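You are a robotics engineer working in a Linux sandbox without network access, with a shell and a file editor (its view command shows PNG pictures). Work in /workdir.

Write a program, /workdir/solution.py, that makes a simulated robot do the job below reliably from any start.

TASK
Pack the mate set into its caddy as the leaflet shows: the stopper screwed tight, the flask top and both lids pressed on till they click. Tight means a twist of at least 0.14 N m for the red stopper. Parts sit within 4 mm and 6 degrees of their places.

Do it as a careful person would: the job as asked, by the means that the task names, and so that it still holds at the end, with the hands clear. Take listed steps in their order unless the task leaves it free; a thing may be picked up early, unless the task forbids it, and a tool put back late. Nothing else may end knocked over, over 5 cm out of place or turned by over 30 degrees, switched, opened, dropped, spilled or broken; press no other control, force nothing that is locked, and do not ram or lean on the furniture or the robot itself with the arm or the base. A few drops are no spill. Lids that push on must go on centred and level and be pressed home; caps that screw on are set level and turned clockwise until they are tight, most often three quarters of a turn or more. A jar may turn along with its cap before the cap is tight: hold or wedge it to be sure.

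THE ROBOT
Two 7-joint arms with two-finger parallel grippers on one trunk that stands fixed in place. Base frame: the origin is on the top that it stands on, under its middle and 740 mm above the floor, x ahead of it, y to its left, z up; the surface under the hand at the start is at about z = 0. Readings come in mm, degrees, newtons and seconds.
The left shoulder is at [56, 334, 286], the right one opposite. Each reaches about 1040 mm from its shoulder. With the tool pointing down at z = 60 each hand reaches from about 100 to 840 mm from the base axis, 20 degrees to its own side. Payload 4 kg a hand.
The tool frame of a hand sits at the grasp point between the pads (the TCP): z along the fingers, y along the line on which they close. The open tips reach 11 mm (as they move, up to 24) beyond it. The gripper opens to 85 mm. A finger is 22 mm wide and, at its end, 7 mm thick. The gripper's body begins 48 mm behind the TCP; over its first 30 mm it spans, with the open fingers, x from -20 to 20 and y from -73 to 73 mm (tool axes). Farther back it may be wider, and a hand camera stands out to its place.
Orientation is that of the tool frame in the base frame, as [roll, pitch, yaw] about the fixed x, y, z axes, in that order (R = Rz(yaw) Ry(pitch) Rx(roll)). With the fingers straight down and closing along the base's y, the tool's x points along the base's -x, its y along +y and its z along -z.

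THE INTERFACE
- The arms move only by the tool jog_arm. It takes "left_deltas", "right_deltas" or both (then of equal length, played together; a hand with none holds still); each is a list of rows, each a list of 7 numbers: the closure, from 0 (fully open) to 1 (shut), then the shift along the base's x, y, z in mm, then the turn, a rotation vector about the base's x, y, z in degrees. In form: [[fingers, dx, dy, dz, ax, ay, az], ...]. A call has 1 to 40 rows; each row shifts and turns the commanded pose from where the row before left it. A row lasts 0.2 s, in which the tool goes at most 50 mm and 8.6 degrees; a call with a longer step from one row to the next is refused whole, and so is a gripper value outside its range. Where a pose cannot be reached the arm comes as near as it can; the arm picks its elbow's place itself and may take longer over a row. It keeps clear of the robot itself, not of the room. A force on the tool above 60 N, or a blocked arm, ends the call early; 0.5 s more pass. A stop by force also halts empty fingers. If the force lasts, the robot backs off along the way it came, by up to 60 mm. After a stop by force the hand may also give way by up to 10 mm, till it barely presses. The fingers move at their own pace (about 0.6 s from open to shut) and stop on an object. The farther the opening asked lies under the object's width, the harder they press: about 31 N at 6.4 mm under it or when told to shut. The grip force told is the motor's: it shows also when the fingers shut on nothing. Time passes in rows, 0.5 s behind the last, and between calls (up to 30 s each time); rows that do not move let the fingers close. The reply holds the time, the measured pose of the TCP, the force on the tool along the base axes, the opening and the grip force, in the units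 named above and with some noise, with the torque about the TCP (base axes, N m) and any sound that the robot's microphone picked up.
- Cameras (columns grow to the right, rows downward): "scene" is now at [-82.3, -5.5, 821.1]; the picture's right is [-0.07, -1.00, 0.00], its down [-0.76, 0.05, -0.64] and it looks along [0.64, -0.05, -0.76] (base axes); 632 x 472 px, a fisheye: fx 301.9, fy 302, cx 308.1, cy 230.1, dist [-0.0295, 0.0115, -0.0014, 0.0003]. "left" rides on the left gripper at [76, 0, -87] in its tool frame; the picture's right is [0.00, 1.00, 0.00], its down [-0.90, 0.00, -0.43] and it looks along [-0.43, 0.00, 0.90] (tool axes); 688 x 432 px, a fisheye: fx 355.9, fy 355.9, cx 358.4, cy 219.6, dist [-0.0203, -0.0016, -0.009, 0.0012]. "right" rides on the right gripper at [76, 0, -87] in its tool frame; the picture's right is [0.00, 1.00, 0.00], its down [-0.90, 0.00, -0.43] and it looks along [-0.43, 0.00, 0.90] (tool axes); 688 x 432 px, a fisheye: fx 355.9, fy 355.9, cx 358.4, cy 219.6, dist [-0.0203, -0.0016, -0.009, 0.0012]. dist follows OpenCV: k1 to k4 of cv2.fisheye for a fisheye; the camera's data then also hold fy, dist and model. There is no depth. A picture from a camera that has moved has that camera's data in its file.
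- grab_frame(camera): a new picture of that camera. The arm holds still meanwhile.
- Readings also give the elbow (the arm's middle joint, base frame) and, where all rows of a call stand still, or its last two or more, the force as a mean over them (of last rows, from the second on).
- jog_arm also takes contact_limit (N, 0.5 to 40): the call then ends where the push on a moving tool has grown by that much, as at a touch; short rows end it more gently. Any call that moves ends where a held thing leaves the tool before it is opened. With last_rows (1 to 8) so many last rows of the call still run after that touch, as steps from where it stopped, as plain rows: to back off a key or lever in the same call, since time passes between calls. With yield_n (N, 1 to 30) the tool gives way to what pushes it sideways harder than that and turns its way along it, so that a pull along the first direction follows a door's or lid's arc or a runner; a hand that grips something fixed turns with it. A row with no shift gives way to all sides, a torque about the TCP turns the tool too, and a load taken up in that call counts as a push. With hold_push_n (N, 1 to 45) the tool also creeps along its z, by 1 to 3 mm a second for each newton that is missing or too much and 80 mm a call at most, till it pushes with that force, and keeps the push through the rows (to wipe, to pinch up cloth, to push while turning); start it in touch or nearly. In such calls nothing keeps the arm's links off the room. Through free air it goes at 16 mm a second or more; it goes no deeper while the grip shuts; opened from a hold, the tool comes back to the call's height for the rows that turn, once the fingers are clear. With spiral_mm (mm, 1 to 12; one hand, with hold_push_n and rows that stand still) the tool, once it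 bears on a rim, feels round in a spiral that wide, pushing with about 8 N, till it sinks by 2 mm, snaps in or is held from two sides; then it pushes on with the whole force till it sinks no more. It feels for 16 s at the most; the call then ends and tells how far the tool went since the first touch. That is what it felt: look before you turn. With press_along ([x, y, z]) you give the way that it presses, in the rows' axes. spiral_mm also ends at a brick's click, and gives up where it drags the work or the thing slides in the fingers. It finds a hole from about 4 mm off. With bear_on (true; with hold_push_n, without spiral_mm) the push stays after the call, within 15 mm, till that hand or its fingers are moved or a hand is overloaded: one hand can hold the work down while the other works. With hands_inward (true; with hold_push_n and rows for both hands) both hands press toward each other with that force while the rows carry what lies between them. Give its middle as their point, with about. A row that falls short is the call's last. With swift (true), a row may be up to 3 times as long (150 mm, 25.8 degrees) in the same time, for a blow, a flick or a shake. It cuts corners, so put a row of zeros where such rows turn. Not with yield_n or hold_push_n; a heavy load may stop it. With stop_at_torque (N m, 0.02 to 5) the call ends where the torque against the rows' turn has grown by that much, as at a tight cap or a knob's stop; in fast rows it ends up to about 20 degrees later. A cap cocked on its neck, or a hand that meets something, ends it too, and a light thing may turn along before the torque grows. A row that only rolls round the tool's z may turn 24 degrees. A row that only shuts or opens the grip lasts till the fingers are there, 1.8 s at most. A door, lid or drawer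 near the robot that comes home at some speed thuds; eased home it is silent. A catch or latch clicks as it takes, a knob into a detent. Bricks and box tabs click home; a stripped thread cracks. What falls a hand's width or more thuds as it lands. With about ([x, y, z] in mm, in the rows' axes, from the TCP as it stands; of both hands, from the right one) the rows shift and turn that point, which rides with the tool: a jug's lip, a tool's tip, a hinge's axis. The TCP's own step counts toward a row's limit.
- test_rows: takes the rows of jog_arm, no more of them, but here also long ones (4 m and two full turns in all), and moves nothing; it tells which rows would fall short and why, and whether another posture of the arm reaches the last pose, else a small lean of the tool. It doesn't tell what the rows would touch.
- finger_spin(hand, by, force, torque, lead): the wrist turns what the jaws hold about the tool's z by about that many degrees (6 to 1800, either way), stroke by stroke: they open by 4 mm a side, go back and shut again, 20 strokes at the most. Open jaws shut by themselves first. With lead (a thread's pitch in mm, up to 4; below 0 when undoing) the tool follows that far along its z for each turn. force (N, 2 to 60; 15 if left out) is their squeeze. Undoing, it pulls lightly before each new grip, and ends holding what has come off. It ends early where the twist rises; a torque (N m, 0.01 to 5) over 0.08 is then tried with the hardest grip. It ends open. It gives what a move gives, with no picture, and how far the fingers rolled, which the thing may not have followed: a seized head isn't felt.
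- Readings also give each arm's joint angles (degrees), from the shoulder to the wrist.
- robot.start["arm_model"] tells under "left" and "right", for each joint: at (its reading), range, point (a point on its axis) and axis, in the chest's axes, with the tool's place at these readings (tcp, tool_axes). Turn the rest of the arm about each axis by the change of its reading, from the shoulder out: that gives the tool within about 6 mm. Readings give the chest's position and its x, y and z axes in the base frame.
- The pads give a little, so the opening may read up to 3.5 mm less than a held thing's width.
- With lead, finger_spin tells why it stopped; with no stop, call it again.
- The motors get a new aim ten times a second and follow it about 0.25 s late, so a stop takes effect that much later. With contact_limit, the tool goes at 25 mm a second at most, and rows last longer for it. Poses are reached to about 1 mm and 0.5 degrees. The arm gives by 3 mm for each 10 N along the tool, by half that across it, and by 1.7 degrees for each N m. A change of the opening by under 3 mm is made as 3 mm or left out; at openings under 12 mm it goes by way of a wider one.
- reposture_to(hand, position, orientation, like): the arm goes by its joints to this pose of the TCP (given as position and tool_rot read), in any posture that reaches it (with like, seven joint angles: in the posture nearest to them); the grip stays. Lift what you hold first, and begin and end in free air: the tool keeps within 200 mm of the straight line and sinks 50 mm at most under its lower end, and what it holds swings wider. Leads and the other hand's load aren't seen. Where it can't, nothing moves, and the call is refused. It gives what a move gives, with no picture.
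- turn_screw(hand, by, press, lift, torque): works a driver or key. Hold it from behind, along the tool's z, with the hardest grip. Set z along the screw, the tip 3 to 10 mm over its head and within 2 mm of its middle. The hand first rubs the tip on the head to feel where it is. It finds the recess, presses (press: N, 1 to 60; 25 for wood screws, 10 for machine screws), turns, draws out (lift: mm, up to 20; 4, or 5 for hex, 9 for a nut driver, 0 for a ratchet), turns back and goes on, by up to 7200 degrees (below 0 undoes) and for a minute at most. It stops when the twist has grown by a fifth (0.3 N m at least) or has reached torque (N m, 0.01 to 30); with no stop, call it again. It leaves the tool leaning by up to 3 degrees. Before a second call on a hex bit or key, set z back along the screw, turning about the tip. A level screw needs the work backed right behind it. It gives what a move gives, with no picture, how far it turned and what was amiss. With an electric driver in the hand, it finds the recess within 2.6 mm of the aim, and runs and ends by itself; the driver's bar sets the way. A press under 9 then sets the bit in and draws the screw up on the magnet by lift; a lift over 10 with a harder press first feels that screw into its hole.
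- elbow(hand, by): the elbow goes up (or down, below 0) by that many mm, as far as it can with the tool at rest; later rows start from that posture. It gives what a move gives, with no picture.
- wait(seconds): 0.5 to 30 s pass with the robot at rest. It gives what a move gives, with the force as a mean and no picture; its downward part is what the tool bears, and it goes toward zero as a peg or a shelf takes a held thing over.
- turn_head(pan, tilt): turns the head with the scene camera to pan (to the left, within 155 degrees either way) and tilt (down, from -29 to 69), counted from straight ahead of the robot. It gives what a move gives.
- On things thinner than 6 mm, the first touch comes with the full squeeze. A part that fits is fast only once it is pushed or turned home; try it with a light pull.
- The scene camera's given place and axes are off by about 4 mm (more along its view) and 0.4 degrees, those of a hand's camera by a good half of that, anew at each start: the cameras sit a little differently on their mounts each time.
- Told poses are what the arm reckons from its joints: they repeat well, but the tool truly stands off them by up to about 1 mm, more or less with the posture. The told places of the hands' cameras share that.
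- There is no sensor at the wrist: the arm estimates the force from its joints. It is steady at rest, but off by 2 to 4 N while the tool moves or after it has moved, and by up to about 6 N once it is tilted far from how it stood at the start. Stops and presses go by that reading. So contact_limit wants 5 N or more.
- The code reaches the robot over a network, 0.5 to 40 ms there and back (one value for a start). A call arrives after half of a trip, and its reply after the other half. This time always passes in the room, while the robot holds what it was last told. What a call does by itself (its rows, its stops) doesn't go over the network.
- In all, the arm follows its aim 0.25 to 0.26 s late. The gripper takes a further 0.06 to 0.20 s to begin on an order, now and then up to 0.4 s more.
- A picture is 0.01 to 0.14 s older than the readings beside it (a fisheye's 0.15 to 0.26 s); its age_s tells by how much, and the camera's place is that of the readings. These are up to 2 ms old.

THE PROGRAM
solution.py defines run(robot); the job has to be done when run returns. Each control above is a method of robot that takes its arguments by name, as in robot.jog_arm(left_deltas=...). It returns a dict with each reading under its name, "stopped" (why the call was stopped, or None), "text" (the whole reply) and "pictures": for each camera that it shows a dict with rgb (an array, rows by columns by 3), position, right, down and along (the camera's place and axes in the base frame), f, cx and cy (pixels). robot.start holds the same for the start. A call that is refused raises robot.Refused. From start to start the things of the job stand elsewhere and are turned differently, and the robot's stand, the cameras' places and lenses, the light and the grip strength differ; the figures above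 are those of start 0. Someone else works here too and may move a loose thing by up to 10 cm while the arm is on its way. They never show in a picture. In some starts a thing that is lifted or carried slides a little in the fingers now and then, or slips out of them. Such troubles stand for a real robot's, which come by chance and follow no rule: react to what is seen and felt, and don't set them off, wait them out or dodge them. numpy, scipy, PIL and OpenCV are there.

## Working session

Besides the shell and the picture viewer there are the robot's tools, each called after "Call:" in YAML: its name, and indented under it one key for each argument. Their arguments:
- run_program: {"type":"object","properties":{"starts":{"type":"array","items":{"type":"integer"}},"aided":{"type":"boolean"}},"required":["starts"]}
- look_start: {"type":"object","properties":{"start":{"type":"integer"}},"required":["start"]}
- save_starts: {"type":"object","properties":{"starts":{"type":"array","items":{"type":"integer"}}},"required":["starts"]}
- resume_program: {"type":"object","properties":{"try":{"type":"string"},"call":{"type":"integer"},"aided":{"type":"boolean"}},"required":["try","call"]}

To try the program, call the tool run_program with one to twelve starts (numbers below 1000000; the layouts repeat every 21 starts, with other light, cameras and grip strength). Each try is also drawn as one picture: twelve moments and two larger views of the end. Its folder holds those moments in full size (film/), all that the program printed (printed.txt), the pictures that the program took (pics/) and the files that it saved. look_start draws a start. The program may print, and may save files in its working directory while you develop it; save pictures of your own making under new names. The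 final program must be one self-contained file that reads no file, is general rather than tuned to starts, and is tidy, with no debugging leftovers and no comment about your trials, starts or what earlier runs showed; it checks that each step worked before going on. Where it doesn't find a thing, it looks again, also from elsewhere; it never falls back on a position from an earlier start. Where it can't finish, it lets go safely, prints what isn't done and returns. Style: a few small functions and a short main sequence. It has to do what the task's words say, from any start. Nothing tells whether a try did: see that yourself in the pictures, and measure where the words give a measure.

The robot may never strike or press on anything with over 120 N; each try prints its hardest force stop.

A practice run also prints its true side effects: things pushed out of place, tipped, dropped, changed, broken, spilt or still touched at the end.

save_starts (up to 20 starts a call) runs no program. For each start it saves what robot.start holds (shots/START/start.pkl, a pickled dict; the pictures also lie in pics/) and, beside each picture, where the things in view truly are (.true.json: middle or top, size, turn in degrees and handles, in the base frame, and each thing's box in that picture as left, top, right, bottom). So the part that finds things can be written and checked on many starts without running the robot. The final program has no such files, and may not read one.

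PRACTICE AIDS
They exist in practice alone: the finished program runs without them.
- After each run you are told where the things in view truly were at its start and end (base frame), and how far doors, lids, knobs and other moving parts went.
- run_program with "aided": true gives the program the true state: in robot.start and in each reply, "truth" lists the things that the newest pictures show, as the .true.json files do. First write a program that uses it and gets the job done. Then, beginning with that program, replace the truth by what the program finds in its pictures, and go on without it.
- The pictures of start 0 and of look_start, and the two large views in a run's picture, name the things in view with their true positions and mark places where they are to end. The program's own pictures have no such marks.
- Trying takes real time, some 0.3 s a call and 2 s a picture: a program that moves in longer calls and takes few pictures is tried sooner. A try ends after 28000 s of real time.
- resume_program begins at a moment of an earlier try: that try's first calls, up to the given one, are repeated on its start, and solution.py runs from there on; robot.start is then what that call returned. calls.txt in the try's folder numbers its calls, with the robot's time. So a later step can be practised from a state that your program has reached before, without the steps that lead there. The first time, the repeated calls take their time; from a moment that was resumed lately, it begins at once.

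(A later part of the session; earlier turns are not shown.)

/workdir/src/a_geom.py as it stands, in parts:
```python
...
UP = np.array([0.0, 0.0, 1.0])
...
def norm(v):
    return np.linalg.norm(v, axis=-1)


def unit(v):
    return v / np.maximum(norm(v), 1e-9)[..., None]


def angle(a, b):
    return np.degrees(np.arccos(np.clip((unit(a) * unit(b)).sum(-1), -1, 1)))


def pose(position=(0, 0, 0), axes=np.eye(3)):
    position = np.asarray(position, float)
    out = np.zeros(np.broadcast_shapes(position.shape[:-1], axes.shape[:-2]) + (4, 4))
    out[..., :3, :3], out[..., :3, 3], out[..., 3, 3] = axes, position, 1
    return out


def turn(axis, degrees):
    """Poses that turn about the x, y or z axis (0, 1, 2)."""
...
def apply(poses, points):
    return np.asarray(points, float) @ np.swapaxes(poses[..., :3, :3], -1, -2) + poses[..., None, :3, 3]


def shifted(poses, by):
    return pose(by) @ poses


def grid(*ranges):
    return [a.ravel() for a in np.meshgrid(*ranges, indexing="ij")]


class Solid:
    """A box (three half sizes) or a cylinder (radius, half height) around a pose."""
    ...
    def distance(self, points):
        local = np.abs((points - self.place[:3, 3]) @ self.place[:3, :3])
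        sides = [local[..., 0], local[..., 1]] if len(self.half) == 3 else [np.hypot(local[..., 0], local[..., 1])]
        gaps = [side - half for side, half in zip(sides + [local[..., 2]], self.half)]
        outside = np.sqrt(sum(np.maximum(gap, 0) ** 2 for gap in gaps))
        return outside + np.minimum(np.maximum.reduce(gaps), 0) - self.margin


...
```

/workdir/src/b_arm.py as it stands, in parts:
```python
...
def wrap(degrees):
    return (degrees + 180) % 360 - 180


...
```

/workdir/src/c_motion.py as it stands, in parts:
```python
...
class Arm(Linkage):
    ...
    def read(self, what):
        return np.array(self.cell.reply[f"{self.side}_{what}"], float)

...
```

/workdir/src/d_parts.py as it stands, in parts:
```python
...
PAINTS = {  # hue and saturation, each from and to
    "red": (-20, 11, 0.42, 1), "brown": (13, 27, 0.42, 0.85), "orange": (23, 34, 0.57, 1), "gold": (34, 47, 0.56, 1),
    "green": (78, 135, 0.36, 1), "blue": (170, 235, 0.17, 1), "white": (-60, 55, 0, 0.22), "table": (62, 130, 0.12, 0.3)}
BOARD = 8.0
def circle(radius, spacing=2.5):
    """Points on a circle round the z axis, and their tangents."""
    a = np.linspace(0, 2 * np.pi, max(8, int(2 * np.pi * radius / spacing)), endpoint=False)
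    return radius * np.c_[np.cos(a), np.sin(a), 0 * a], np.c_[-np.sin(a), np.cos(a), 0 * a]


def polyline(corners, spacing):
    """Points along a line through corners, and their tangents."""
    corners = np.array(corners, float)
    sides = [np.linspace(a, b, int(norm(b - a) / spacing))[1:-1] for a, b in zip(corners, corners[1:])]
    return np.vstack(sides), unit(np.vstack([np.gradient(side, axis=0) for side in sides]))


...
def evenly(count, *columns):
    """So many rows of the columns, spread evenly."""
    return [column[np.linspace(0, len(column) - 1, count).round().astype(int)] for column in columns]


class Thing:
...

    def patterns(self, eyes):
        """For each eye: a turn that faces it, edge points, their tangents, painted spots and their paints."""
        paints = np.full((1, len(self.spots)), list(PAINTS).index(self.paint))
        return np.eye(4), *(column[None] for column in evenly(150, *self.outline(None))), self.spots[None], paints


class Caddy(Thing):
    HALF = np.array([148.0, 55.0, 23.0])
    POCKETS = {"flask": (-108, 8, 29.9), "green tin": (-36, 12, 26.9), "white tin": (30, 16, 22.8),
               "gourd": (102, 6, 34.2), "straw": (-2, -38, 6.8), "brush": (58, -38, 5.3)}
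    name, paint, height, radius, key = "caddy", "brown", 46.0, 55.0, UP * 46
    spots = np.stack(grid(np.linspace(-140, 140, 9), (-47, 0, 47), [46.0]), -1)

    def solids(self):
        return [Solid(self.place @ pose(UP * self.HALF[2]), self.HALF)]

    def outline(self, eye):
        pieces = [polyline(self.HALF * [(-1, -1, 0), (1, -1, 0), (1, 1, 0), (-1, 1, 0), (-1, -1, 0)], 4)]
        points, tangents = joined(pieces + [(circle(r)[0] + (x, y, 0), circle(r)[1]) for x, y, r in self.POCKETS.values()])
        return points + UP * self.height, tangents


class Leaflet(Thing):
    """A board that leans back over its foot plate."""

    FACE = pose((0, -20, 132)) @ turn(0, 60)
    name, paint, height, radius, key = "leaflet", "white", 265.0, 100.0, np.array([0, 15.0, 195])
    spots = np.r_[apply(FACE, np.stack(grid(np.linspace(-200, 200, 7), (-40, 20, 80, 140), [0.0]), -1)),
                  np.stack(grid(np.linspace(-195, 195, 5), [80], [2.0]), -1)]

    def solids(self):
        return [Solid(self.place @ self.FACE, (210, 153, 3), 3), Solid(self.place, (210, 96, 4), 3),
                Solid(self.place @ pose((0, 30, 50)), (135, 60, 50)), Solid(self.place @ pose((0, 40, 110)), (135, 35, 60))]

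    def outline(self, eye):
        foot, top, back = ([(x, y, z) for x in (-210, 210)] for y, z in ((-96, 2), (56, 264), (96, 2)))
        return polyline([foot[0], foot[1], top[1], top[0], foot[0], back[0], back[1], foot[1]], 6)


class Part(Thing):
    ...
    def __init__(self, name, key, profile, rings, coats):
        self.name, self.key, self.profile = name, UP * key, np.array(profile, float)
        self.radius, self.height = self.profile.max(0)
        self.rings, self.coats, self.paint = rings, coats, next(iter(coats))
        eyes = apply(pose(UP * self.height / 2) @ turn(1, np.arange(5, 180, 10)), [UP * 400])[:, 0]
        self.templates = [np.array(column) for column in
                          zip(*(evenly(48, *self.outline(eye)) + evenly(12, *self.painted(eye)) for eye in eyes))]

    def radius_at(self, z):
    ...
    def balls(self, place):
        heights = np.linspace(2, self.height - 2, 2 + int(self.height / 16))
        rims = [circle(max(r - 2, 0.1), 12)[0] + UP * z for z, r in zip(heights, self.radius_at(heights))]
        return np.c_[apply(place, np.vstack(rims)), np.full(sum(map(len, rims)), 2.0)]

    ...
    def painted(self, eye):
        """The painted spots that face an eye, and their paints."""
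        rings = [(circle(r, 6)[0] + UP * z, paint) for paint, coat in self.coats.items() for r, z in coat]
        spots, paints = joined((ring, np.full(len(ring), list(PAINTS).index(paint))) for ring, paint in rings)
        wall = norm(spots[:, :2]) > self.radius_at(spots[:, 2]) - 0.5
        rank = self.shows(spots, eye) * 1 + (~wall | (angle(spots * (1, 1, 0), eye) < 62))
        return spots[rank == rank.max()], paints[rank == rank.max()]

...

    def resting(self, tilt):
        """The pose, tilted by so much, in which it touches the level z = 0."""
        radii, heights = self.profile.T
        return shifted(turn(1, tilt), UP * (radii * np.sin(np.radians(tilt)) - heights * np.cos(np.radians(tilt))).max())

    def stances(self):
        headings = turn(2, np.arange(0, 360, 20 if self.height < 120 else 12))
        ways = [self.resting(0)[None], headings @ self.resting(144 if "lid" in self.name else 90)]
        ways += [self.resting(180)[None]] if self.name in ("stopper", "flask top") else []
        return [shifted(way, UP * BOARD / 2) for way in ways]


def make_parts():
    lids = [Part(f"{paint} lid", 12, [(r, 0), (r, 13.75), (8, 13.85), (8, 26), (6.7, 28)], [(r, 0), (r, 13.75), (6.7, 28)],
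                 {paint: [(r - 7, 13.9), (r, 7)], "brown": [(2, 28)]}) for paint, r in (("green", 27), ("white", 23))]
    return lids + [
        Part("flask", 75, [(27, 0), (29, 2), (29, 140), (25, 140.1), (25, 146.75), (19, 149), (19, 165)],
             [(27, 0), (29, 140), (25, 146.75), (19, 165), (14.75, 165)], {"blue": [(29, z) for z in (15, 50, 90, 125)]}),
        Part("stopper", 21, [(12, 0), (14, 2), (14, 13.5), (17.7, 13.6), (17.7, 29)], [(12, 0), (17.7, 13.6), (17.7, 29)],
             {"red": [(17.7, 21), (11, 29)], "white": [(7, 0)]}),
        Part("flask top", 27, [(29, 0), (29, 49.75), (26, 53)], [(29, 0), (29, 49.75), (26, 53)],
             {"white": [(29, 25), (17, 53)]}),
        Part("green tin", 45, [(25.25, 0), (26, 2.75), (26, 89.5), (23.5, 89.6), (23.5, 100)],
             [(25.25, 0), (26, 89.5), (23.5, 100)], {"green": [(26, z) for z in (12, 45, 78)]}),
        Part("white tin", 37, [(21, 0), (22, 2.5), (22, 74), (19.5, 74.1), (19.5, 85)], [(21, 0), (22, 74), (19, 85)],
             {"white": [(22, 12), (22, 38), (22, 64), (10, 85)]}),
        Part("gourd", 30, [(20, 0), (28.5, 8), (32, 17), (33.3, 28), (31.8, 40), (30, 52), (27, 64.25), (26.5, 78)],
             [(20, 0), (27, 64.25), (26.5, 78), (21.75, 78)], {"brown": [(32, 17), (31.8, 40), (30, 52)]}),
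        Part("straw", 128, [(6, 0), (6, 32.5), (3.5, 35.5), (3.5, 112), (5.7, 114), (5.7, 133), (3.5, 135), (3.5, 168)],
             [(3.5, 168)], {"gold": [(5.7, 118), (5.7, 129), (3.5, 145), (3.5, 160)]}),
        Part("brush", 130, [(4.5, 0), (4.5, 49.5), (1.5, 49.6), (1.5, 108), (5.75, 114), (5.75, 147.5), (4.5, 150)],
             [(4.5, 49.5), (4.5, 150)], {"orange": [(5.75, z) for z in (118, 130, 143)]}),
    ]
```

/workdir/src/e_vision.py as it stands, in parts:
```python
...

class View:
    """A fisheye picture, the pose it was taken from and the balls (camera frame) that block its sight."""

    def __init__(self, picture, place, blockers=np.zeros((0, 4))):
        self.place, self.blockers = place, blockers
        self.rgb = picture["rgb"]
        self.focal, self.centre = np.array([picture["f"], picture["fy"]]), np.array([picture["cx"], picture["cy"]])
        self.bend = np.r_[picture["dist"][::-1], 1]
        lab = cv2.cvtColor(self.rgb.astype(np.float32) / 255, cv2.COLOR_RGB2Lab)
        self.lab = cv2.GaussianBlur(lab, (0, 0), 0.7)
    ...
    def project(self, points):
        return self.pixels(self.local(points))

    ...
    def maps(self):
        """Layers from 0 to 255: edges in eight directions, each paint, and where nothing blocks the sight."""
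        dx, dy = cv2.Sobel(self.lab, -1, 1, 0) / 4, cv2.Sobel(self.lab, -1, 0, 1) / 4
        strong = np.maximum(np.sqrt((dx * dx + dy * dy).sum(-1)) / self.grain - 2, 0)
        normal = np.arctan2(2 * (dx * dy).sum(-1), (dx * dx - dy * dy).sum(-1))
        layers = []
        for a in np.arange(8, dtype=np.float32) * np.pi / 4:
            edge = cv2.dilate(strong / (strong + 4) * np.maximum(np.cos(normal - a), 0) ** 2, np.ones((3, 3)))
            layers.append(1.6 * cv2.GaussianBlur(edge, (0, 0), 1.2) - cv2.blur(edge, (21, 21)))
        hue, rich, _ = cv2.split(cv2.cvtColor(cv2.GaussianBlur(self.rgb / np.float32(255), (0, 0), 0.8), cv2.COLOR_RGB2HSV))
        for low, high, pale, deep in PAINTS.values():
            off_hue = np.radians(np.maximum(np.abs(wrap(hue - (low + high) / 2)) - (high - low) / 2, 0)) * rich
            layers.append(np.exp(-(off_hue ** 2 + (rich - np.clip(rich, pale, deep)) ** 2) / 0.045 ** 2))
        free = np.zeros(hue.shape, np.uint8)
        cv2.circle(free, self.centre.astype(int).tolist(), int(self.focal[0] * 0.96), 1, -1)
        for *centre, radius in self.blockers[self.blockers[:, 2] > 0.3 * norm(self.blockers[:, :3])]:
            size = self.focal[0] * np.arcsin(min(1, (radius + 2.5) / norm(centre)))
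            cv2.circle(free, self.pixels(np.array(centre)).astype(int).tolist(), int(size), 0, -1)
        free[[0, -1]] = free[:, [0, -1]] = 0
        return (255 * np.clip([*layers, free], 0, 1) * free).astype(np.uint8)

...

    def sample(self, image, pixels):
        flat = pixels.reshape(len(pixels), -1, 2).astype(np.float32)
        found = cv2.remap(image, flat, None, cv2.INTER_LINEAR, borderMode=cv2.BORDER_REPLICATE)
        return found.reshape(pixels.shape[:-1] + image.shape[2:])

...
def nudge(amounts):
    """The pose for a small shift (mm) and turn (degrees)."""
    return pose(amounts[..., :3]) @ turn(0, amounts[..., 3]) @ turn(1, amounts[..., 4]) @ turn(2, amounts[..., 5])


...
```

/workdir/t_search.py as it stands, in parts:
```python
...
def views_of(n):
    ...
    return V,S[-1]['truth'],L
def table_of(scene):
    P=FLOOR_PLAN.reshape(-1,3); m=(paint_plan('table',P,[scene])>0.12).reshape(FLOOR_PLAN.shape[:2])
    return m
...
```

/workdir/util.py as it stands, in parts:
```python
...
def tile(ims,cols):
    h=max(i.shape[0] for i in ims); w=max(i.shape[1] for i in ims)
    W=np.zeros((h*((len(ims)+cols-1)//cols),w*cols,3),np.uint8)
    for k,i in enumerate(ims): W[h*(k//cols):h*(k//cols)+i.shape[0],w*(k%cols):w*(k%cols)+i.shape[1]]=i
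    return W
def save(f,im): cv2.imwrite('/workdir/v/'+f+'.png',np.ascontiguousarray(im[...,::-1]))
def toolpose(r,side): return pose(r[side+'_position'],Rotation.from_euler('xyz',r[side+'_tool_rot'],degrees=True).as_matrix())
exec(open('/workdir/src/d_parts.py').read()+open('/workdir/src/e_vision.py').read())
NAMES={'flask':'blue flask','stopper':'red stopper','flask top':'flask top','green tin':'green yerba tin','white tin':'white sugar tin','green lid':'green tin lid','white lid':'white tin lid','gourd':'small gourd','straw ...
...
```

View /workdir/v/s.png

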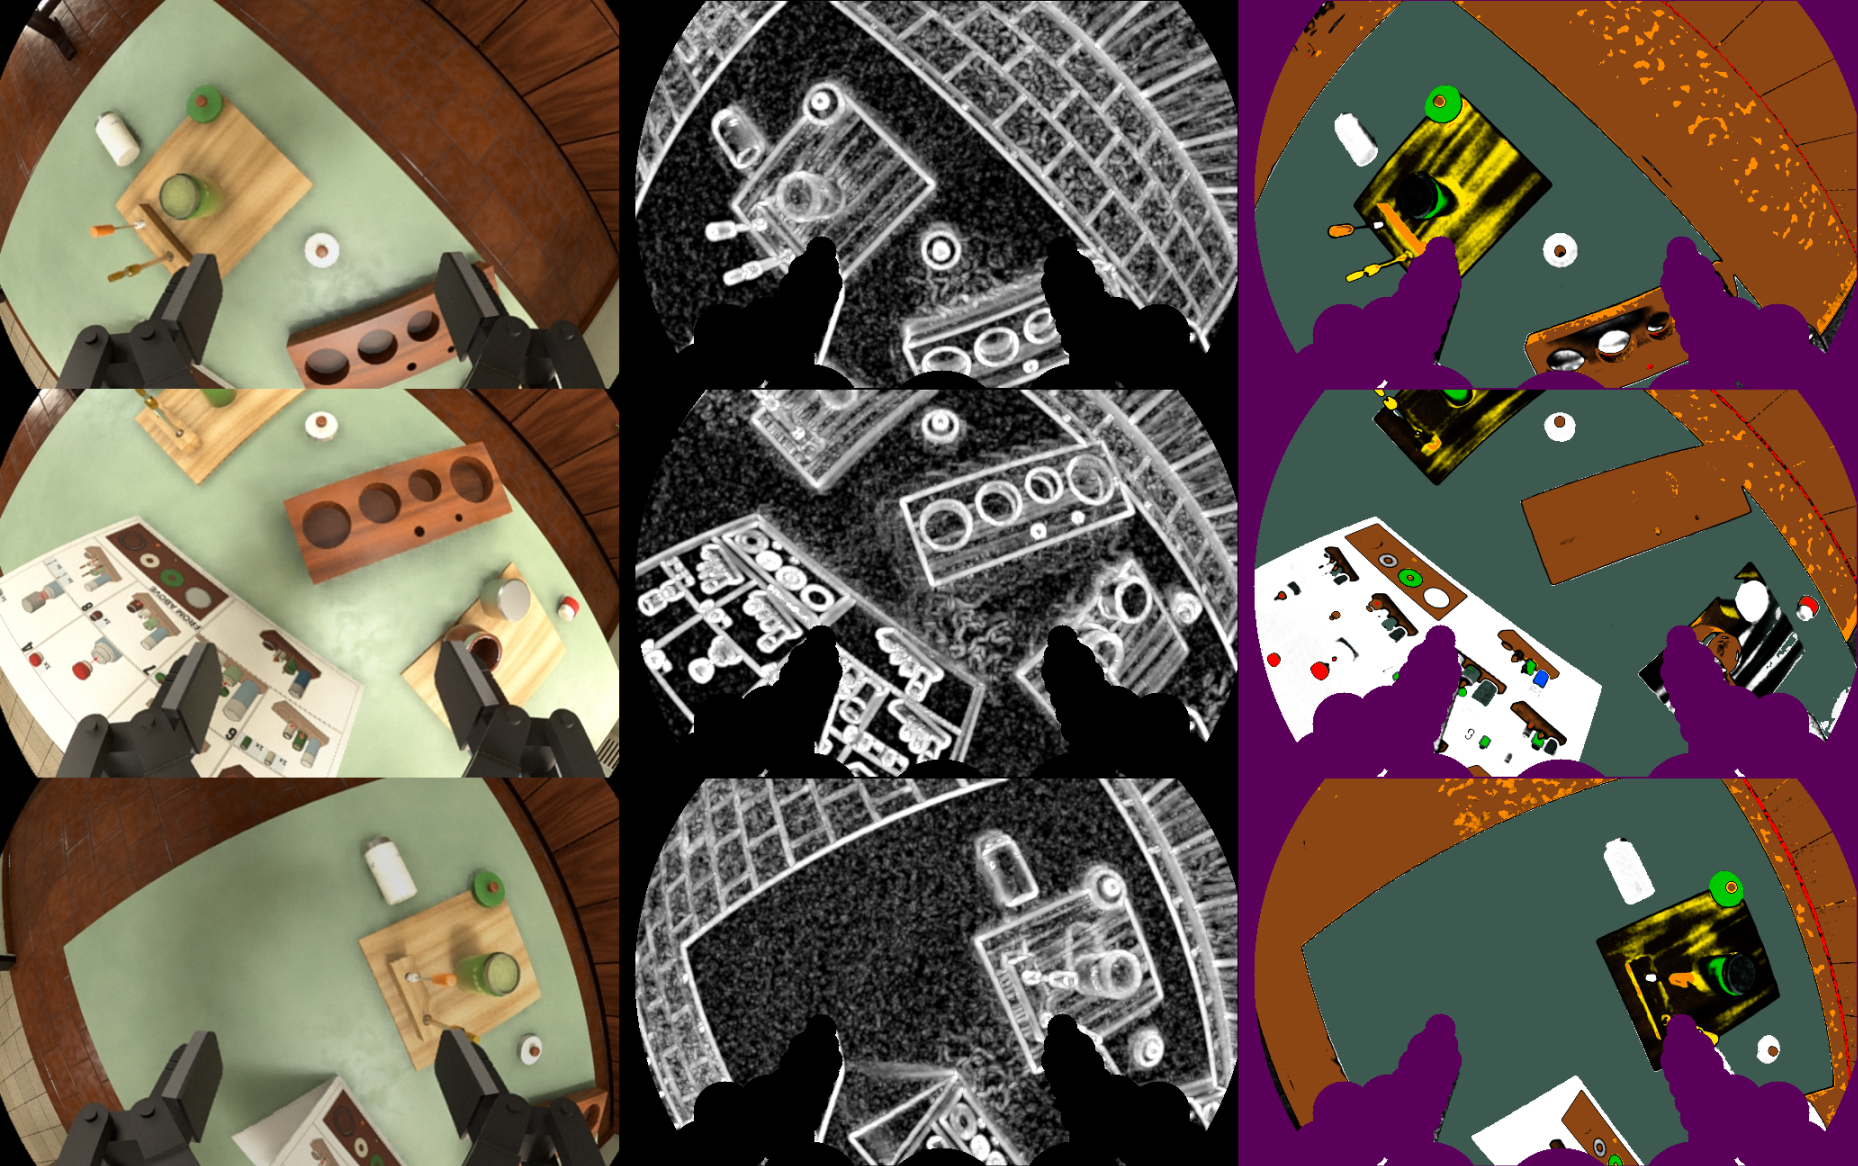

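```bash
cd /workdir && python3 - <<'E'
s=open('src/d_parts.py').read()
s=s.replace('"green": (78, 135, 0.36, 1)','"green": (64, 135, 0.39, 1)')
s=s.replace('''        """For each eye: a turn that faces it, edge points, their tangents, painted spots and their paints."""
        paints = np.full((1, len(self.spots)), list(PAINTS).index(self.paint))
        return np.eye(4), *(column[None] for column in evenly(150, *self.outline(None))), self.spots[None], paints
''','''        """For each eye: a turn that faces it, edge points, their tangents, painted spots, their paints,
        and spots beside it."""
        paints = np.full(len(self.spots), list(PAINTS).index(self.paint))
        return np.eye(4), *(column[None] for column in (*evenly(150, *self.outline(None)), self.spots, paints, self.beside))

    def floats(self, places):
        """How far each place is from resting on the table or on a board."""
        return 0.0

    def hull(self):
        return apply(self.place, self.outline(None)[0])
''')
s=s.replace('''(-47, 0, 47), [46.0]), -1)
''','''(-47, 0, 47), [46.0]), -1)
    beside = np.stack(grid((-175, 175), (-40, 0, 40), [23.0]), -1)
''')
s=s.replace('''    def outline(self, eye):
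        pieces = [polyline(self.HALF''','''    def hull(self):
        return np.r_[super().hull(), super().hull() * (1, 1, 0)]

    def outline(self, eye):
        pieces = [polyline(self.HALF''')
s=s.replace('''[80], [2.0]), -1)]
''','''[80], [2.0]), -1)]
    beside = np.stack(grid((-170, -60, 60, 170), [-125], [0.0]), -1)
''')
s=s.replace('''        self.templates = [np.array(column) for column in
                          zip(*(evenly(48, *self.outline(eye)) + evenly(12, *self.painted(eye)) for eye in eyes))]
''','''        self.templates = [np.array(column) for column in zip(*(
            evenly(48, *self.outline(eye)) + evenly(12, *self.painted(eye)) + evenly(10, self.around(eye)) for eye in eyes))]
''')
s=s.replace('''    def patterns(self, eyes):
        bins''','''    def around(self, eye):
        """Spots that an eye sees just beside the main paint."""
        ring = circle(self.radius + 7, 3)[0] + self.key
        sights = ring[:, None] + unit(eye - ring)[:, None] * np.arange(-150, 150, 2)[:, None]
        return ring[np.min([solid.distance(sights) for solid in self.solids(np.eye(4))], (0, 2)) > 4]

    def patterns(self, eyes):
        bins''')
s=s.replace('''    def resting(self, tilt):
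        """The pose, tilted by so much, in which it touches the level z = 0."""
        radii, heights = self.profile.T
        return shifted(turn(1, tilt), UP * (radii * np.sin(np.radians(tilt)) - heights * np.cos(np.radians(tilt))).max())
''','''    def hull(self):
        return self.balls(self.place)[:, :3]

    def lowest(self, places):
        slants = np.stack([-norm(places[..., :2, 2]), places[..., 2, 2]], -1)
        return places[..., 2, 3] + (slants @ self.profile.T).min(-1)

    def floats(self, places):
        return np.maximum(np.abs(self.lowest(places) - BOARD / 2) - BOARD / 2 - 1, 0)
''')
s=s.replace('''        ways = [self.resting(0)[None], headings @ self.resting(144 if "lid" in self.name else 90)]
        ways += [self.resting(180)[None]] if self.name in ("stopper", "flask top") else []
        return [shifted(way, UP * BOARD / 2) for way in ways]
''','''        ways = [turn(1, [0]), headings @ turn(1, 144 if "lid" in self.name else 90)]
        ways += [turn(1, [180])] if self.name in ("stopper", "flask top") else []
        return [shifted(way, UP * (BOARD / 2 - self.lowest(way[0]))) for way in ways]
''')
open('src/d_parts.py','w').write(s)
s=open('src/e_vision.py').read()
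s=s.replace('strong / (strong + 4) * np.maximum','strong / (strong + EK) * np.maximum').replace('class View:','EK=10\nclass View:')
s=s.replace('''        """Layers from 0 to 255: edges in eight directions, each paint, and where nothing blocks the sight."""''','''        """Layers from 0 to 255: edges in eight directions, then each paint."""''')
a=s.index('        free = np.zeros(hue.shape'); b=s.index('    def sample(')
s=s[:a]+'''        return (255 * np.clip(layers, 0, 1)).astype(np.uint8)

    def mask(self, things):
        """Leaves the robot and these things out of a search."""
        self.free = np.zeros(self.rgb.shape[:2], np.uint8)
        cv2.circle(self.free, self.centre.astype(int).tolist(), int(self.focal[0] * 0.96), 1, -1)
        for *centre, radius in self.blockers[self.blockers[:, 2] > 0.3 * norm(self.blockers[:, :3])]:
            size = self.focal[0] * np.arcsin(min(1, (radius + 2.5) / norm(centre)))
            cv2.circle(self.free, self.pixels(np.array(centre)).astype(int).tolist(), int(size), 0, -1)
        for thing in things:
            local = self.local(thing.hull())
            if (local[:, 2] > 0).sum() > 2:
                cv2.fillConvexPoly(self.free, cv2.convexHull(self.pixels(local[local[:, 2] > 0]).astype(np.int32)), 0)
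        self.free[[0, -1]] = self.free[:, [0, -1]] = 0

    def look_up(self, layers, pixels):
        """What the maps hold at pixels (0 to 1), and whether the sight is free there."""
        columns, rows = np.moveaxis(np.clip(pixels + 0.5, 0, np.array(self.free.shape[::-1]) - 1).astype(int), -1, 0)
        free = self.free[rows, columns]
        return self.maps[layers, rows, columns] * free / 255, free

'''+s[b:]
open('src/e_vision.py','w').write(s)
E
cat > src/f_search.py <<'E'


# ---------------------------------------------------------------- searching

PITCH = 6.0
FLOOR_PLAN = np.stack(np.meshgrid(np.arange(-240, 1200, PITCH), np.arange(-1100, 1100, PITCH), [0.0]), -1)[:, :, 0]


def paint_plan(paint, region, height, views):
    """For each cell in a region of the floor plan, the share of the views that show a paint at a height over it."""
    points, plan = FLOOR_PLAN[region] + UP * height, np.zeros(region.shape)
    total, count = 0.0, 0.4
    for view in views:
        share, free = view.look_up(8 + list(PAINTS).index(paint), view.project(points))
        weight = free * np.minimum(1, 500 / norm(view.local(points))) ** 2
        total, count = total + share * weight, count + weight
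    plan[region] = total / count
    return plan


def evidence(thing, places, views):
    """How well edges and paints bear out a thing at each of the places (0 to 1)."""
    total, count = np.zeros((2, len(places))), np.full(len(places), 0.5)
    keys = apply(places, [thing.key])[:, 0]
    for view in views:
        seen = view.look_up(0, view.project(keys))[1] | (not isinstance(thing, Part)) > 0
        if not seen.any():
            continue
        to_camera = np.linalg.inv(view.place) @ places[seen]
        facing, points, tangents, spots, paints, beside = thing.patterns(np.linalg.inv(to_camera)[:, :3, 3])
        pixels, ahead, spots, beside = (view.pixels(apply(to_camera @ facing, some))
                                        for some in (points, points + tangents, spots, beside))
        normals = np.arctan2(ahead[..., 0] - pixels[..., 0], pixels[..., 1] - ahead[..., 1])
        looks = [view.look_up(np.round(normals * 8 / np.pi).astype(int) % 8, pixels), view.look_up(8 + paints, spots),
                 view.look_up(8 + list(PAINTS).index(thing.paint), beside)]
        edges, inside, outside = (found.sum(1) / (free.sum(1) + 0.5) for found, free in looks)
        weight = (looks[0][1].mean(1) * np.minimum(1, 500 / norm(view.local(keys[seen])))) ** 2
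        total[:, seen] += weight * np.array([edges, inside - 0.7 * outside])
        count[seen] += weight
    edges, paint = total / count
    return np.sqrt((edges + 0.05) * np.maximum(paint + 0.3, 0.01) / 1.365) / (1 + (thing.floats(places) / 6) ** 2)


def distinct(thing, places, scores, count, apart):
    """The best of the places, leaving out those that are like a better one."""
    ends = apply(places, [thing.key, (0, 0, 0), UP * thing.height, (100 * (not isinstance(thing, Part)), 0, 0)])
    left, kept = scores + 1e-6, []
    while len(kept) < count and left.max() > 0:
        kept.append(left.argmax())
        left[norm(ends - ends[kept[-1]]).max(1) < apart] = 0
    return places[kept], scores[kept]


def search(thing, views, region, known):
    """The likeliest places of a thing over a region of the floor plan, with their evidence, the best first."""
    dice, guesses = np.random.default_rng(0), []
    for view in views:
        view.mask(known)
    for stances in thing.stances():
        keys, stride = apply(stances, [thing.key])[:, 0], 1 + int(thing.radius / 40)
        plan = cv2.GaussianBlur(paint_plan(thing.paint, region, keys[0, 2], views), (0, 0), thing.radius / PITCH / 2.5)
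        plan, cells = plan[::stride, ::stride].ravel(), FLOOR_PLAN[::stride, ::stride].reshape(-1, 3)
        best = np.argsort(-plan)[:min(5000 // len(stances), 1500, 1 + (plan > 0.35 * plan.max()).sum())]
        guesses.append(shifted(stances, cells[best, None] - keys * (1, 1, 0)).reshape(-1, 4, 4))
    places = np.concatenate(guesses)
    scores = np.concatenate([evidence(thing, some, views) for some in np.array_split(places, 6)])
    places, scores = distinct(thing, places, scores, 24, max(10, thing.radius / 2))
    stir = np.array([3, 3, 2.5, *[min(6, 400 / thing.height)] * 3] if isinstance(thing, Part) else [8, 8, 0, 0, 0, 3])
    for size in (1.5, 1.5, 1, 1, 0.7, 0.7, 0.5, 0.3):
        pivots = pose(apply(places, [thing.key]))
        tries = pivots @ nudge(dice.normal(0, size, (len(places), 14, 6)) * stir) @ np.linalg.inv(pivots) @ places[:, None]
        tries[:, 0] = places
        scores = evidence(thing, tries.reshape(-1, 4, 4), views).reshape(len(places), -1)
        places, scores = tries[np.arange(len(places)), scores.argmax(1)], scores.max(1)
    return distinct(thing, places, scores, 4, max(25, thing.radius))
E
python3 - <<'E'
s=open('/workdir/t_search.py').read()
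s=s[:s.index('def table_of')]+'''
def region_of(V):
    for v in V: v.mask([])
    m=(paint_plan('table',np.ones(FLOOR_PLAN.shape[:2],bool),0,V)>0.4).astype(np.uint8)
    m=cv2.morphologyEx(m,cv2.MORPH_OPEN,np.ones((5,5))); hull=cv2.convexHull(cv2.findNonZero(m)); return cv2.fillConvexPoly(m*0,hull,1)>0
if __name__=='__main__':
  for n in map(int,sys.argv[1:]):
    t0=time.time(); V,T,L=views_of(n); region=region_of(V); known=[]; o=[]
    parts={p.name:p for p in make_parts()}
    for th in [Leaflet(),Caddy()]+[parts[k] for k in ('stopper','green lid','flask','green tin','gourd','white lid','white tin','flask top','brush','straw')]:
        pl,sc=search(th,V,region,known); th.place=pl[0]
        t=T[NAMES.get(th.name,'mate set leaflet')]; c=apply(pl,[UP*th.height/2])[:,0]; err=norm(c-t['centre'])
        tilt=angle(pl[0,:3,2],UP); yaw=np.degrees(np.arctan2(pl[0,1,0],pl[0,0,0]))
        a=wrap(yaw-t['yaw']) if not isinstance(th,Part) else tilt-t['tilt']
        far=sc[err>40]; bad=err[0]>10 or abs(a)>20
        o.append(f"{th.name} {sc[0]*100:.0f}/{far[0]*100 if len(far) else 0:.0f}")
        if bad: print('  BAD',n,th.name.ljust(10),'err',err.round(),'sc',(sc*100).round(),'ang',round(a),'T',t['tilt'],'at',c[0])
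        known.append(th)
    print(n,f'{time.time()-t0:.0f}s',' '.join(o),flush=True)
'''
open('/workdir/t_search.py','w').write(s)
E
cat > par.sh <<'E'
#!/bin/bash
# par.sh script "args1" "args2"
export OMP_NUM_THREADS=1 OPENBLAS_NUM_THREADS=1 OPENCV_FOR_THREADS_NUM=1
python3 $1 $2 > /tmp/a 2>&1 & python3 $1 $3 > /tmp/b 2>&1; wait; cat /tmp/a /tmp/b
E
chmod +x par.sh; ./par.sh t_search.py "0 1 2 3 4 5 6 7" "8 9 10 11 12 13 14 15"
```

```text
0 20s leaflet 53/40 caddy 68/43 stopper 70/0 green lid 72/43 flask 56/44 green tin 56/0 gourd 46/0 white lid 77/56 white tin 68/45 flask top 65/0 brush 60/56 straw 54/49
  BAD 1 flask      err [27. 12. 41. 64.] sc [58. 45. 44. 42.] ang 3 T 90 at [ 325.3 -572.4   30.7]
1 18s leaflet 57/42 caddy 77/44 stopper 79/0 green lid 75/45 flask 58/44 green tin 59/37 gourd 67/0 white lid 73/35 white tin 62/44 flask top 72/0 brush 66/51 straw 51/49
2 19s leaflet 51/37 caddy 71/44 stopper 79/0 green lid 67/41 flask 49/32 green tin 55/0 gourd 72/0 white lid 69/57 white tin 64/0 flask top 52/0 brush 59/51 straw 48/37
  BAD 3 straw      err [1129.   11. 1128.  999.] sc [49. 49. 48. 46.] ang 84 T 0 at [  157.9 -1009.5    14.6]
3 22s leaflet 56/43 caddy 73/46 stopper 65/0 green lid 78/49 flask 59/43 green tin 70/0 gourd 64/41 white lid 76/55 white tin 74/44 flask top 61/0 brush 62/57 straw 49/49
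  BAD 4 caddy      err [393. 428. 430. 404.] sc [32. 32. 32. 32.] ang 150 T 0 at [ 804. -152.   23.]
  BAD 4 gourd      err [409. 358. 393. 436.] sc [37. 36. 36. 35.] ang 90 T 0 at [ 686.6 -437.4   36.4]
  BAD 4 flask top  err [587. 652. 571. 661.] sc [39. 35. 35. 34.] ang 136 T 0 at [ 463.2 -965.    37.1]
  BAD 4 brush      err [961. 352. 755. 319.] sc [56. 53. 53. 53.] ang 86 T 3 at [ 650.2 -548.4    4.5]
  BAD 4 straw      err [1178. 1162. 1258. 1277.] sc [55. 53. 53. 51.] ang 10 T 0 at [ 132.3 -853.7   84.5]
4 21s leaflet 56/44 caddy 32/32 stopper 79/0 green lid 75/45 flask 53/39 green tin 62/0 gourd 37/37 white lid 75/33 white tin 65/41 flask top 39/39 brush 56/56 straw 55/55
  BAD 5 white lid  err [ 11.   5. 306. 254.] sc [61. 60. 51. 47.] ang 134 T 17 at [233.7  35.1  22.2]
5 21s leaflet 49/38 caddy 68/40 stopper 78/0 green lid 69/41 flask 49/42 green tin 52/0 gourd 69/0 white lid 61/51 white tin 63/36 flask top 60/0 brush 60/53 straw 52/42
  BAD 6 green tin  err [11. 23. 22. 40.] sc [69. 42. 40. 39.] ang 0 T 0 at [457.8 -41.3  58.4]
  BAD 6 brush      err [538.   2. 545. 542.] sc [53. 52. 49. 49.] ang 89 T 3 at [ 497.  -384.6    7.3]
  BAD 6 straw      err [1014.    6.   60.  599.] sc [50. 50. 44. 43.] ang 9 T 0 at [ 204.  -889.9   91.9]
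6 21s leaflet 52/39 caddy 70/47 stopper 81/0 green lid 73/52 flask 65/46 green tin 69/39 gourd 67/0 white lid 70/36 white tin 67/39 flask top 50/45 brush 53/53 straw 50/50
  BAD 7 straw      err [1149. 1237. 1162.    5.] sc [54. 50. 50. 49.] ang 8 T 0 at [ 785.2 -879.9   84.3]
7 21s leaflet 51/42 caddy 71/44 stopper 79/0 green lid 66/49 flask 58/43 green tin 60/0 gourd 69/0 white lid 74/36 white tin 64/36 flask top 61/39 brush 55/54 straw 54/54
  BAD 8 brush      err [287.   7. 346. 292.] sc [53. 51. 51. 51.] ang 85 T 3 at [442.9 917.4  14.6]
8 20s leaflet 55/41 caddy 74/41 stopper 80/0 green lid 64/42 flask 52/37 green tin 62/41 gourd 60/0 white lid 75/54 white tin 70/0 flask top 66/0 brush 53/53 straw 57/44
  BAD 9 caddy      err [849. 767. 851. 770.] sc [34. 33. 33. 33.] ang 49 T 0 at [ 335.3 -623.1   23. ]
  BAD 9 gourd      err [146. 143. 133. 256.] sc [48. 47. 45. 41.] ang 66 T 0 at [640.2 264.7  37.3]
  BAD 9 white lid  err [  9.   3. 724. 732.] sc [61. 61. 42. 39.] ang 155 T 0 at [312.7 220.   14.2]
9 18s leaflet 51/42 caddy 34/34 stopper 77/0 green lid 70/47 flask 42/32 green tin 62/39 gourd 48/48 white lid 61/42 white tin 59/46 flask top 55/48 brush 60/49 straw 50/44
10 18s leaflet 54/39 caddy 73/44 stopper 77/0 green lid 74/51 flask 71/0 green tin 68/0 gourd 69/0 white lid 73/54 white tin 69/41 flask top 65/0 brush 61/55 straw 58/42
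11 20s leaflet 54/41 caddy 71/37 stopper 68/0 green lid 71/45 flask 53/42 green tin 61/0 gourd 52/0 white lid 67/55 white tin 70/0 flask top 59/0 brush 64/53 straw 55/48
  BAD 12 caddy      err [293. 290. 376. 259.] sc [31. 31. 30. 29.] ang -58 T 0 at [662.9 343.4  23. ]
  BAD 12 gourd      err [440. 403. 401. 555.] sc [36. 36. 33. 33.] ang 6 T 0 at [482.7 225.6  48. ]
12 20s leaflet 54/40 caddy 31/31 stopper 70/0 green lid 75/41 flask 52/36 green tin 57/0 gourd 36/36 white lid 75/38 white tin 49/44 flask top 64/0 brush 62/54 straw 56/50
  BAD 13 caddy      err [ 67.  66. 133. 133.] sc [42. 37. 35. 33.] ang 0 T 0 at [610.7  27.1  23. ]
  BAD 13 flask      err [ 14. 193. 256. 231.] sc [44. 41. 38. 37.] ang 14 T 0 at [266.4 -91.6  91.4]
  BAD 13 gourd      err [184. 634. 522. 547.] sc [34. 32. 32. 32.] ang 5 T 0 at [456.1 146.7  45.5]
13 23s leaflet 58/44 caddy 42/42 stopper 69/0 green lid 71/50 flask 44/41 green tin 70/0 gourd 34/34 white lid 77/28 white tin 67/42 flask top 65/30 brush 65/47 straw 53/45
  BAD 14 brush      err [1063. 1072. 1060.    7.] sc [52. 51. 50. 50.] ang 101 T 3 at [ 541.3 -420.3   23. ]
14 22s leaflet 56/41 caddy 80/44 stopper 81/0 green lid 65/48 flask 60/37 green tin 66/0 gourd 69/0 white lid 78/45 white tin 60/0 flask top 71/0 brush 52/52 straw 54/43
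  BAD 15 flask      err [ 21.   4.   8. 219.] sc [51. 51. 42. 35.] ang 1 T 90 at [ 232.7 -318.6   28.1]
  BAD 15 brush      err [733. 915. 636. 504.] sc [53. 53. 53. 52.] ang 88 T 3 at [ 651.3 -301.2    6. ]
  BAD 15 straw      err [1162. 1250. 1272. 1189.] sc [52. 51. 50. 50.] ang 3 T 0 at [ 137.5 -848.5   87.1]
15 21s leaflet 59/44 caddy 71/36 stopper 72/0 green lid 76/46 flask 51/35 green tin 68/0 gourd 60/36 white lid 76/57 white tin 69/0 flask top 59/0 brush 53/53 straw 52/52
```

```bash
cd /workdir && cat > t_table.py <<'E'
from t_search import *
def table_region(views):
    for v in views: v.mask([])
    plan=paint_plan('table',np.ones(FLOOR_PLAN.shape[:2],bool),0,views)
    m=cv2.morphologyEx((plan>0.5*np.percentile(plan[plan>0.02],50)).astype(np.uint8),cv2.MORPH_OPEN,np.ones((3,3)))
    return plan,m
ims=[]
for n in range(16):
    V,T,L=views_of(n); plan,m=table_region([V[6]])
    P=FLOOR_PLAN; im=V[6].sample(V[6].rgb,V[6].project(P)); im[m>0]=im[m>0]//2+np.array((0,0,127),np.uint8)
    ims.append(im.transpose(1,0,2)[::-1,::-1])
save('s',tile(ims,4))
E
python3 t_table.py
```

```text
(no output)
```

View /workdir/v/s.png

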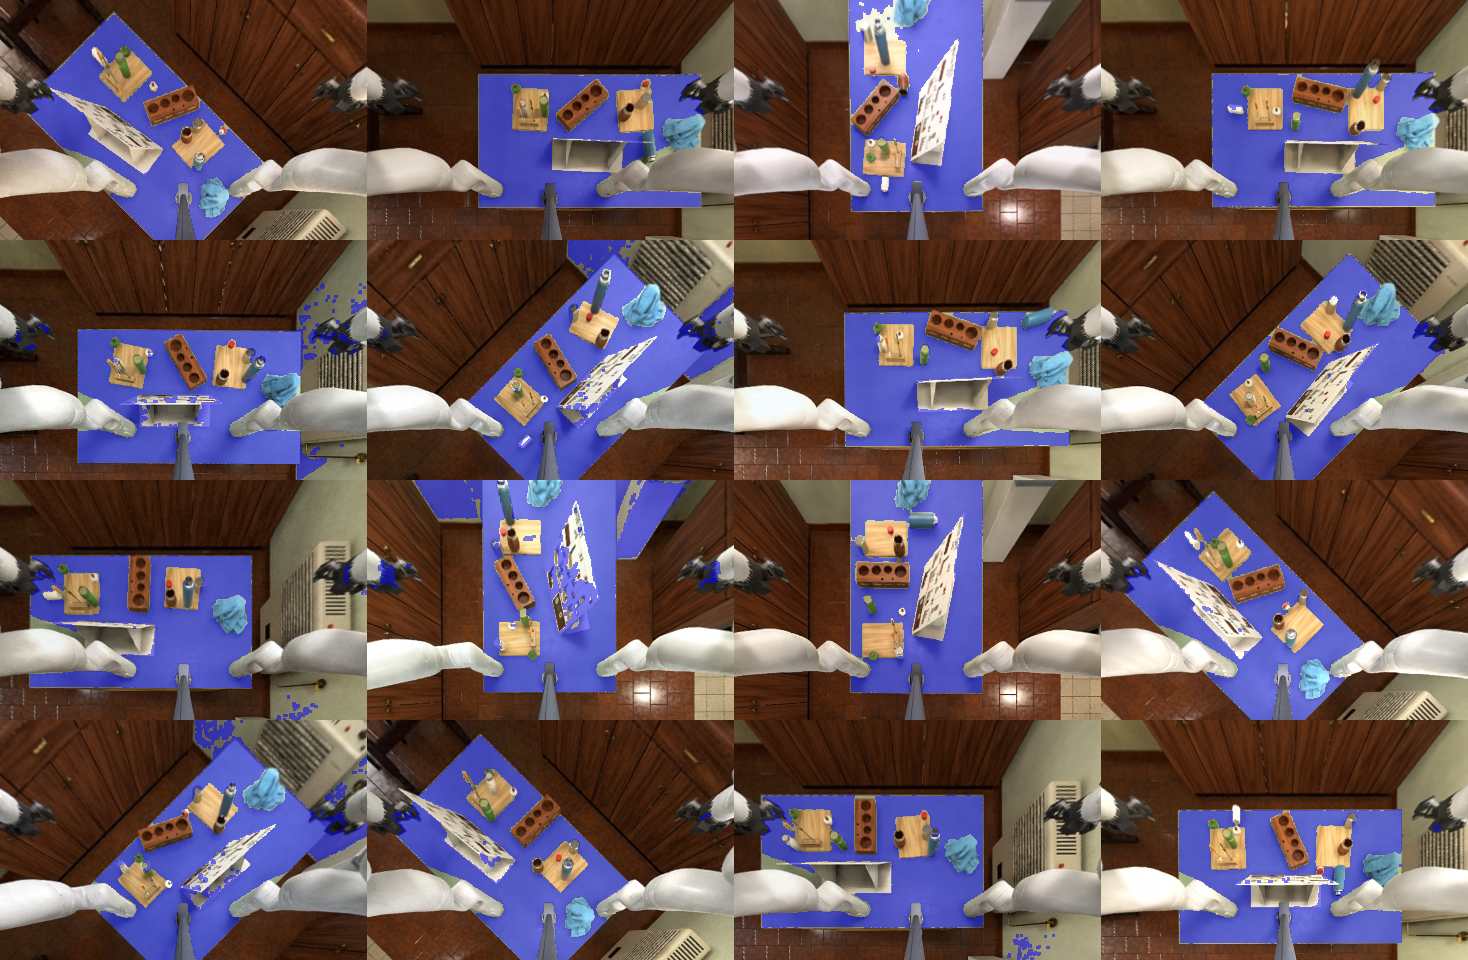

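```bash
cd /workdir && python3 - <<'E'
s=open('src/f_search.py').read()
s=s.replace('''def evidence(''','''def find_table(view):
    """The table's top as a box: the one of its size that covers most of its paint."""
    view.mask([])
    plan = paint_plan("table", np.ones(FLOOR_PLAN.shape[:2], bool), 0, [view])[::2, ::2] > 0.15
    offsets = np.stack(np.meshgrid(*[np.arange(-66, 67) * 2 * PITCH] * 2, [0]), -1)[:, :, 0]
    fits = []
    for heading in range(0, 180, 2):
        shape = Solid(turn(2, heading), TABLE).distance(offsets) < 0
        cover = cv2.filter2D(plan * 1.0, -1, shape / shape.sum(), borderType=cv2.BORDER_CONSTANT)
        fits.append((cover.max(), heading, FLOOR_PLAN[::2, ::2].reshape(-1, 3)[cover.argmax()]))
    _, heading, middle = max(fits)
    return Solid(pose(middle) @ turn(2, heading), TABLE)


def evidence(''')
s=s.replace('PITCH = 6.0\n','PITCH, TABLE = 6.0, (670, 400, 1)\n')
s=s.replace(''' / 1.365) / (1 + (thing.floats(places) / 6) ** 2)''',''' / 1.365) * thing.likelihood(places)''')
open('src/f_search.py','w').write(s)
s=open('src/d_parts.py').read()
s=s.replace('''    def floats(self, places):
        """How far each place is from resting on the table or on a board."""
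        return 0.0
''','''    def likelihood(self, places):
        """How likely it is to rest in each of these places (0 to 1)."""
        return 1.0
''')
s=s.replace('''    def floats(self, places):
        return np.maximum(np.abs(self.lowest(places) - BOARD / 2) - BOARD / 2 - 1, 0)
''','''    def likelihood(self, places):
        afloat = np.maximum(np.abs(self.lowest(places) - BOARD / 2) - BOARD / 2 - 1, 0)
        tilt = angle(places[..., :3, 2], UP)
        odds = np.interp(tilt, (4, 12), (1, 0.8)) if self.thin else np.interp(tilt, (22, 35, 60, 105, 120), (1, .9, 1, 1, .85))
        return odds / (1 + (afloat / 6) ** 2)
''')
s=s.replace('''        self.rings, self.coats, self.paint = rings, coats, next(iter(coats))
''','''        self.rings, self.coats, self.paint, self.thin = rings, coats, next(iter(coats)), self.radius < 10
''')
s=s.replace('''{"blue": [(29, z) for z in (15, 50, 90, 125)]}''','''
             {"blue": [(29, z) for z in (12, 70, 128)], "white": [(19, 157)]}''').replace('(14.75, 165)], \n','(14.75, 165)],\n')
open('src/d_parts.py','w').write(s)
s=open('t_search.py').read()
a=s.index('def region_of'); b=s.index("if __name__")
s=s[:a]+'''def region_of(V):
    t=find_table(V[6]); print(t.place[:2,3],np.degrees(np.arctan2(t.place[1,0],t.place[0,0])).round(),end=' '); return t.distance(FLOOR_PLAN)<0
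'''+s[b:]
open('t_search.py','w').write(s)
E
./par.sh t_search.py "0 1 2 3 4 5 6 7" "8 9 10 11 12 13 14 15"
```

```text
[372. 220.] 44.0 0 22s leaflet 53/40 caddy 68/43 stopper 70/0 green lid 72/37 flask 56/38 green tin 56/0 gourd 46/0 white lid 77/47 white tin 68/45 flask top 65/0 brush 60/45 straw 58/38
[ 348. -236.] 90.0 1 21s leaflet 57/42 caddy 77/44 stopper 79/0 green lid 75/38 flask 59/0 green tin 59/37 gourd 67/0 white lid 75/29 white tin 62/44 flask top 72/0 brush 66/42 straw 50/47
[528.   4.] 0.0 2 25s leaflet 51/37 caddy 71/44 stopper 79/0 green lid 67/36 flask 52/30 green tin 55/0 gourd 72/0 white lid 69/51 white tin 64/0 flask top 52/42 brush 59/47 straw 48/29
[ 360. -236.] 90.0 3 22s leaflet 56/43 caddy 73/46 stopper 65/0 green lid 78/42 flask 60/38 green tin 70/0 gourd 66/0 white lid 76/57 white tin 74/44 flask top 61/0 brush 62/46 straw 51/45
[252. -32.] 90.0   BAD 4 brush      err [719.   8. 507. 358.] sc [49. 49. 48. 41.] ang -2 T 3 at [-143.7 -157.2   77.5]
  BAD 4 straw      err [1101.  111.  130.   45.] sc [33. 32. 31. 30.] ang 3 T 0 at [-102.5 -701.4   89.9]
4 18s leaflet 57/44 caddy 69/37 stopper 79/0 green lid 75/38 flask 53/35 green tin 62/0 gourd 62/0 white lid 75/36 white tin 65/0 flask top 60/0 brush 49/49 straw 33/33
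[ 360. -200.] 136.0 5 19s leaflet 49/38 caddy 68/40 stopper 78/0 green lid 70/35 flask 49/37 green tin 52/0 gourd 69/0 white lid 59/43 white tin 63/36 flask top 60/0 brush 60/46 straw 51/36
[ 360. -236.] 90.0   BAD 6 green tin  err [11. 23. 22. 40.] sc [69. 42. 40. 39.] ang 0 T 0 at [457.8 -41.3  58.4]
6 26s leaflet 52/39 caddy 70/47 stopper 81/0 green lid 73/44 flask 63/43 green tin 69/39 gourd 67/0 white lid 69/30 white tin 67/39 flask top 50/45 brush 52/44 straw 49/48
[ 360. -212.] 136.0 7 25s leaflet 51/42 caddy 71/44 stopper 79/0 green lid 66/41 flask 58/40 green tin 60/0 gourd 69/0 white lid 74/39 white tin 64/0 flask top 61/0 brush 55/43 straw 50/37
[348. 256.] 90.0 8 23s leaflet 55/41 caddy 74/41 stopper 80/0 green lid 64/40 flask 51/34 green tin 62/41 gourd 60/0 white lid 75/45 white tin 70/0 flask top 67/0 brush 52/42 straw 49/35
[528.   4.] 0.0 9 21s leaflet 51/42 caddy 70/45 stopper 77/0 green lid 70/40 flask 44/30 green tin 62/39 gourd 69/44 white lid 62/38 white tin 58/35 flask top 56/0 brush 60/52 straw 50/38
[540.   4.] 0.0 10 25s leaflet 54/39 caddy 73/44 stopper 77/0 green lid 74/44 flask 70/0 green tin 68/0 gourd 69/40 white lid 74/47 white tin 69/39 flask top 65/0 brush 61/49 straw 58/35
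[372. 232.] 44.0 11 21s leaflet 54/41 caddy 71/37 stopper 68/0 green lid 71/38 flask 53/36 green tin 61/0 gourd 52/41 white lid 67/46 white tin 70/0 flask top 59/0 brush 64/44 straw 57/38
[ 348. -140.] 136.0 12 19s leaflet 54/39 caddy 67/41 stopper 69/0 green lid 75/36 flask 52/34 green tin 57/0 gourd 66/46 white lid 75/33 white tin 49/37 flask top 64/0 brush 66/42 straw 55/29
[372. 232.] 46.0 13 18s leaflet 58/44 caddy 67/42 stopper 69/0 green lid 71/41 flask 45/36 green tin 70/0 gourd 59/0 white lid 76/34 white tin 67/42 flask top 65/0 brush 65/42 straw 54/36
[348. 268.] 90.0 14 25s leaflet 56/41 caddy 80/44 stopper 81/0 green lid 65/42 flask 60/34 green tin 66/0 gourd 69/49 white lid 79/40 white tin 60/44 flask top 71/0 brush 49/43 straw 53/36
[252. -44.] 90.0   BAD 15 brush      err [690. 538. 512. 837.] sc [50. 42. 42. 41.] ang 0 T 3 at [-140.1 -149.7   73.7]
  BAD 15 straw      err [864. 801. 972. 842.] sc [40. 38. 38. 38.] ang 3 T 0 at [-138.6 -427.7   87.4]
15 26s leaflet 59/44 caddy 71/0 stopper 72/0 green lid 76/39 flask 52/0 green tin 68/0 gourd 63/0 white lid 76/51 white tin 69/45 flask top 59/0 brush 50/50 straw 40/40
```

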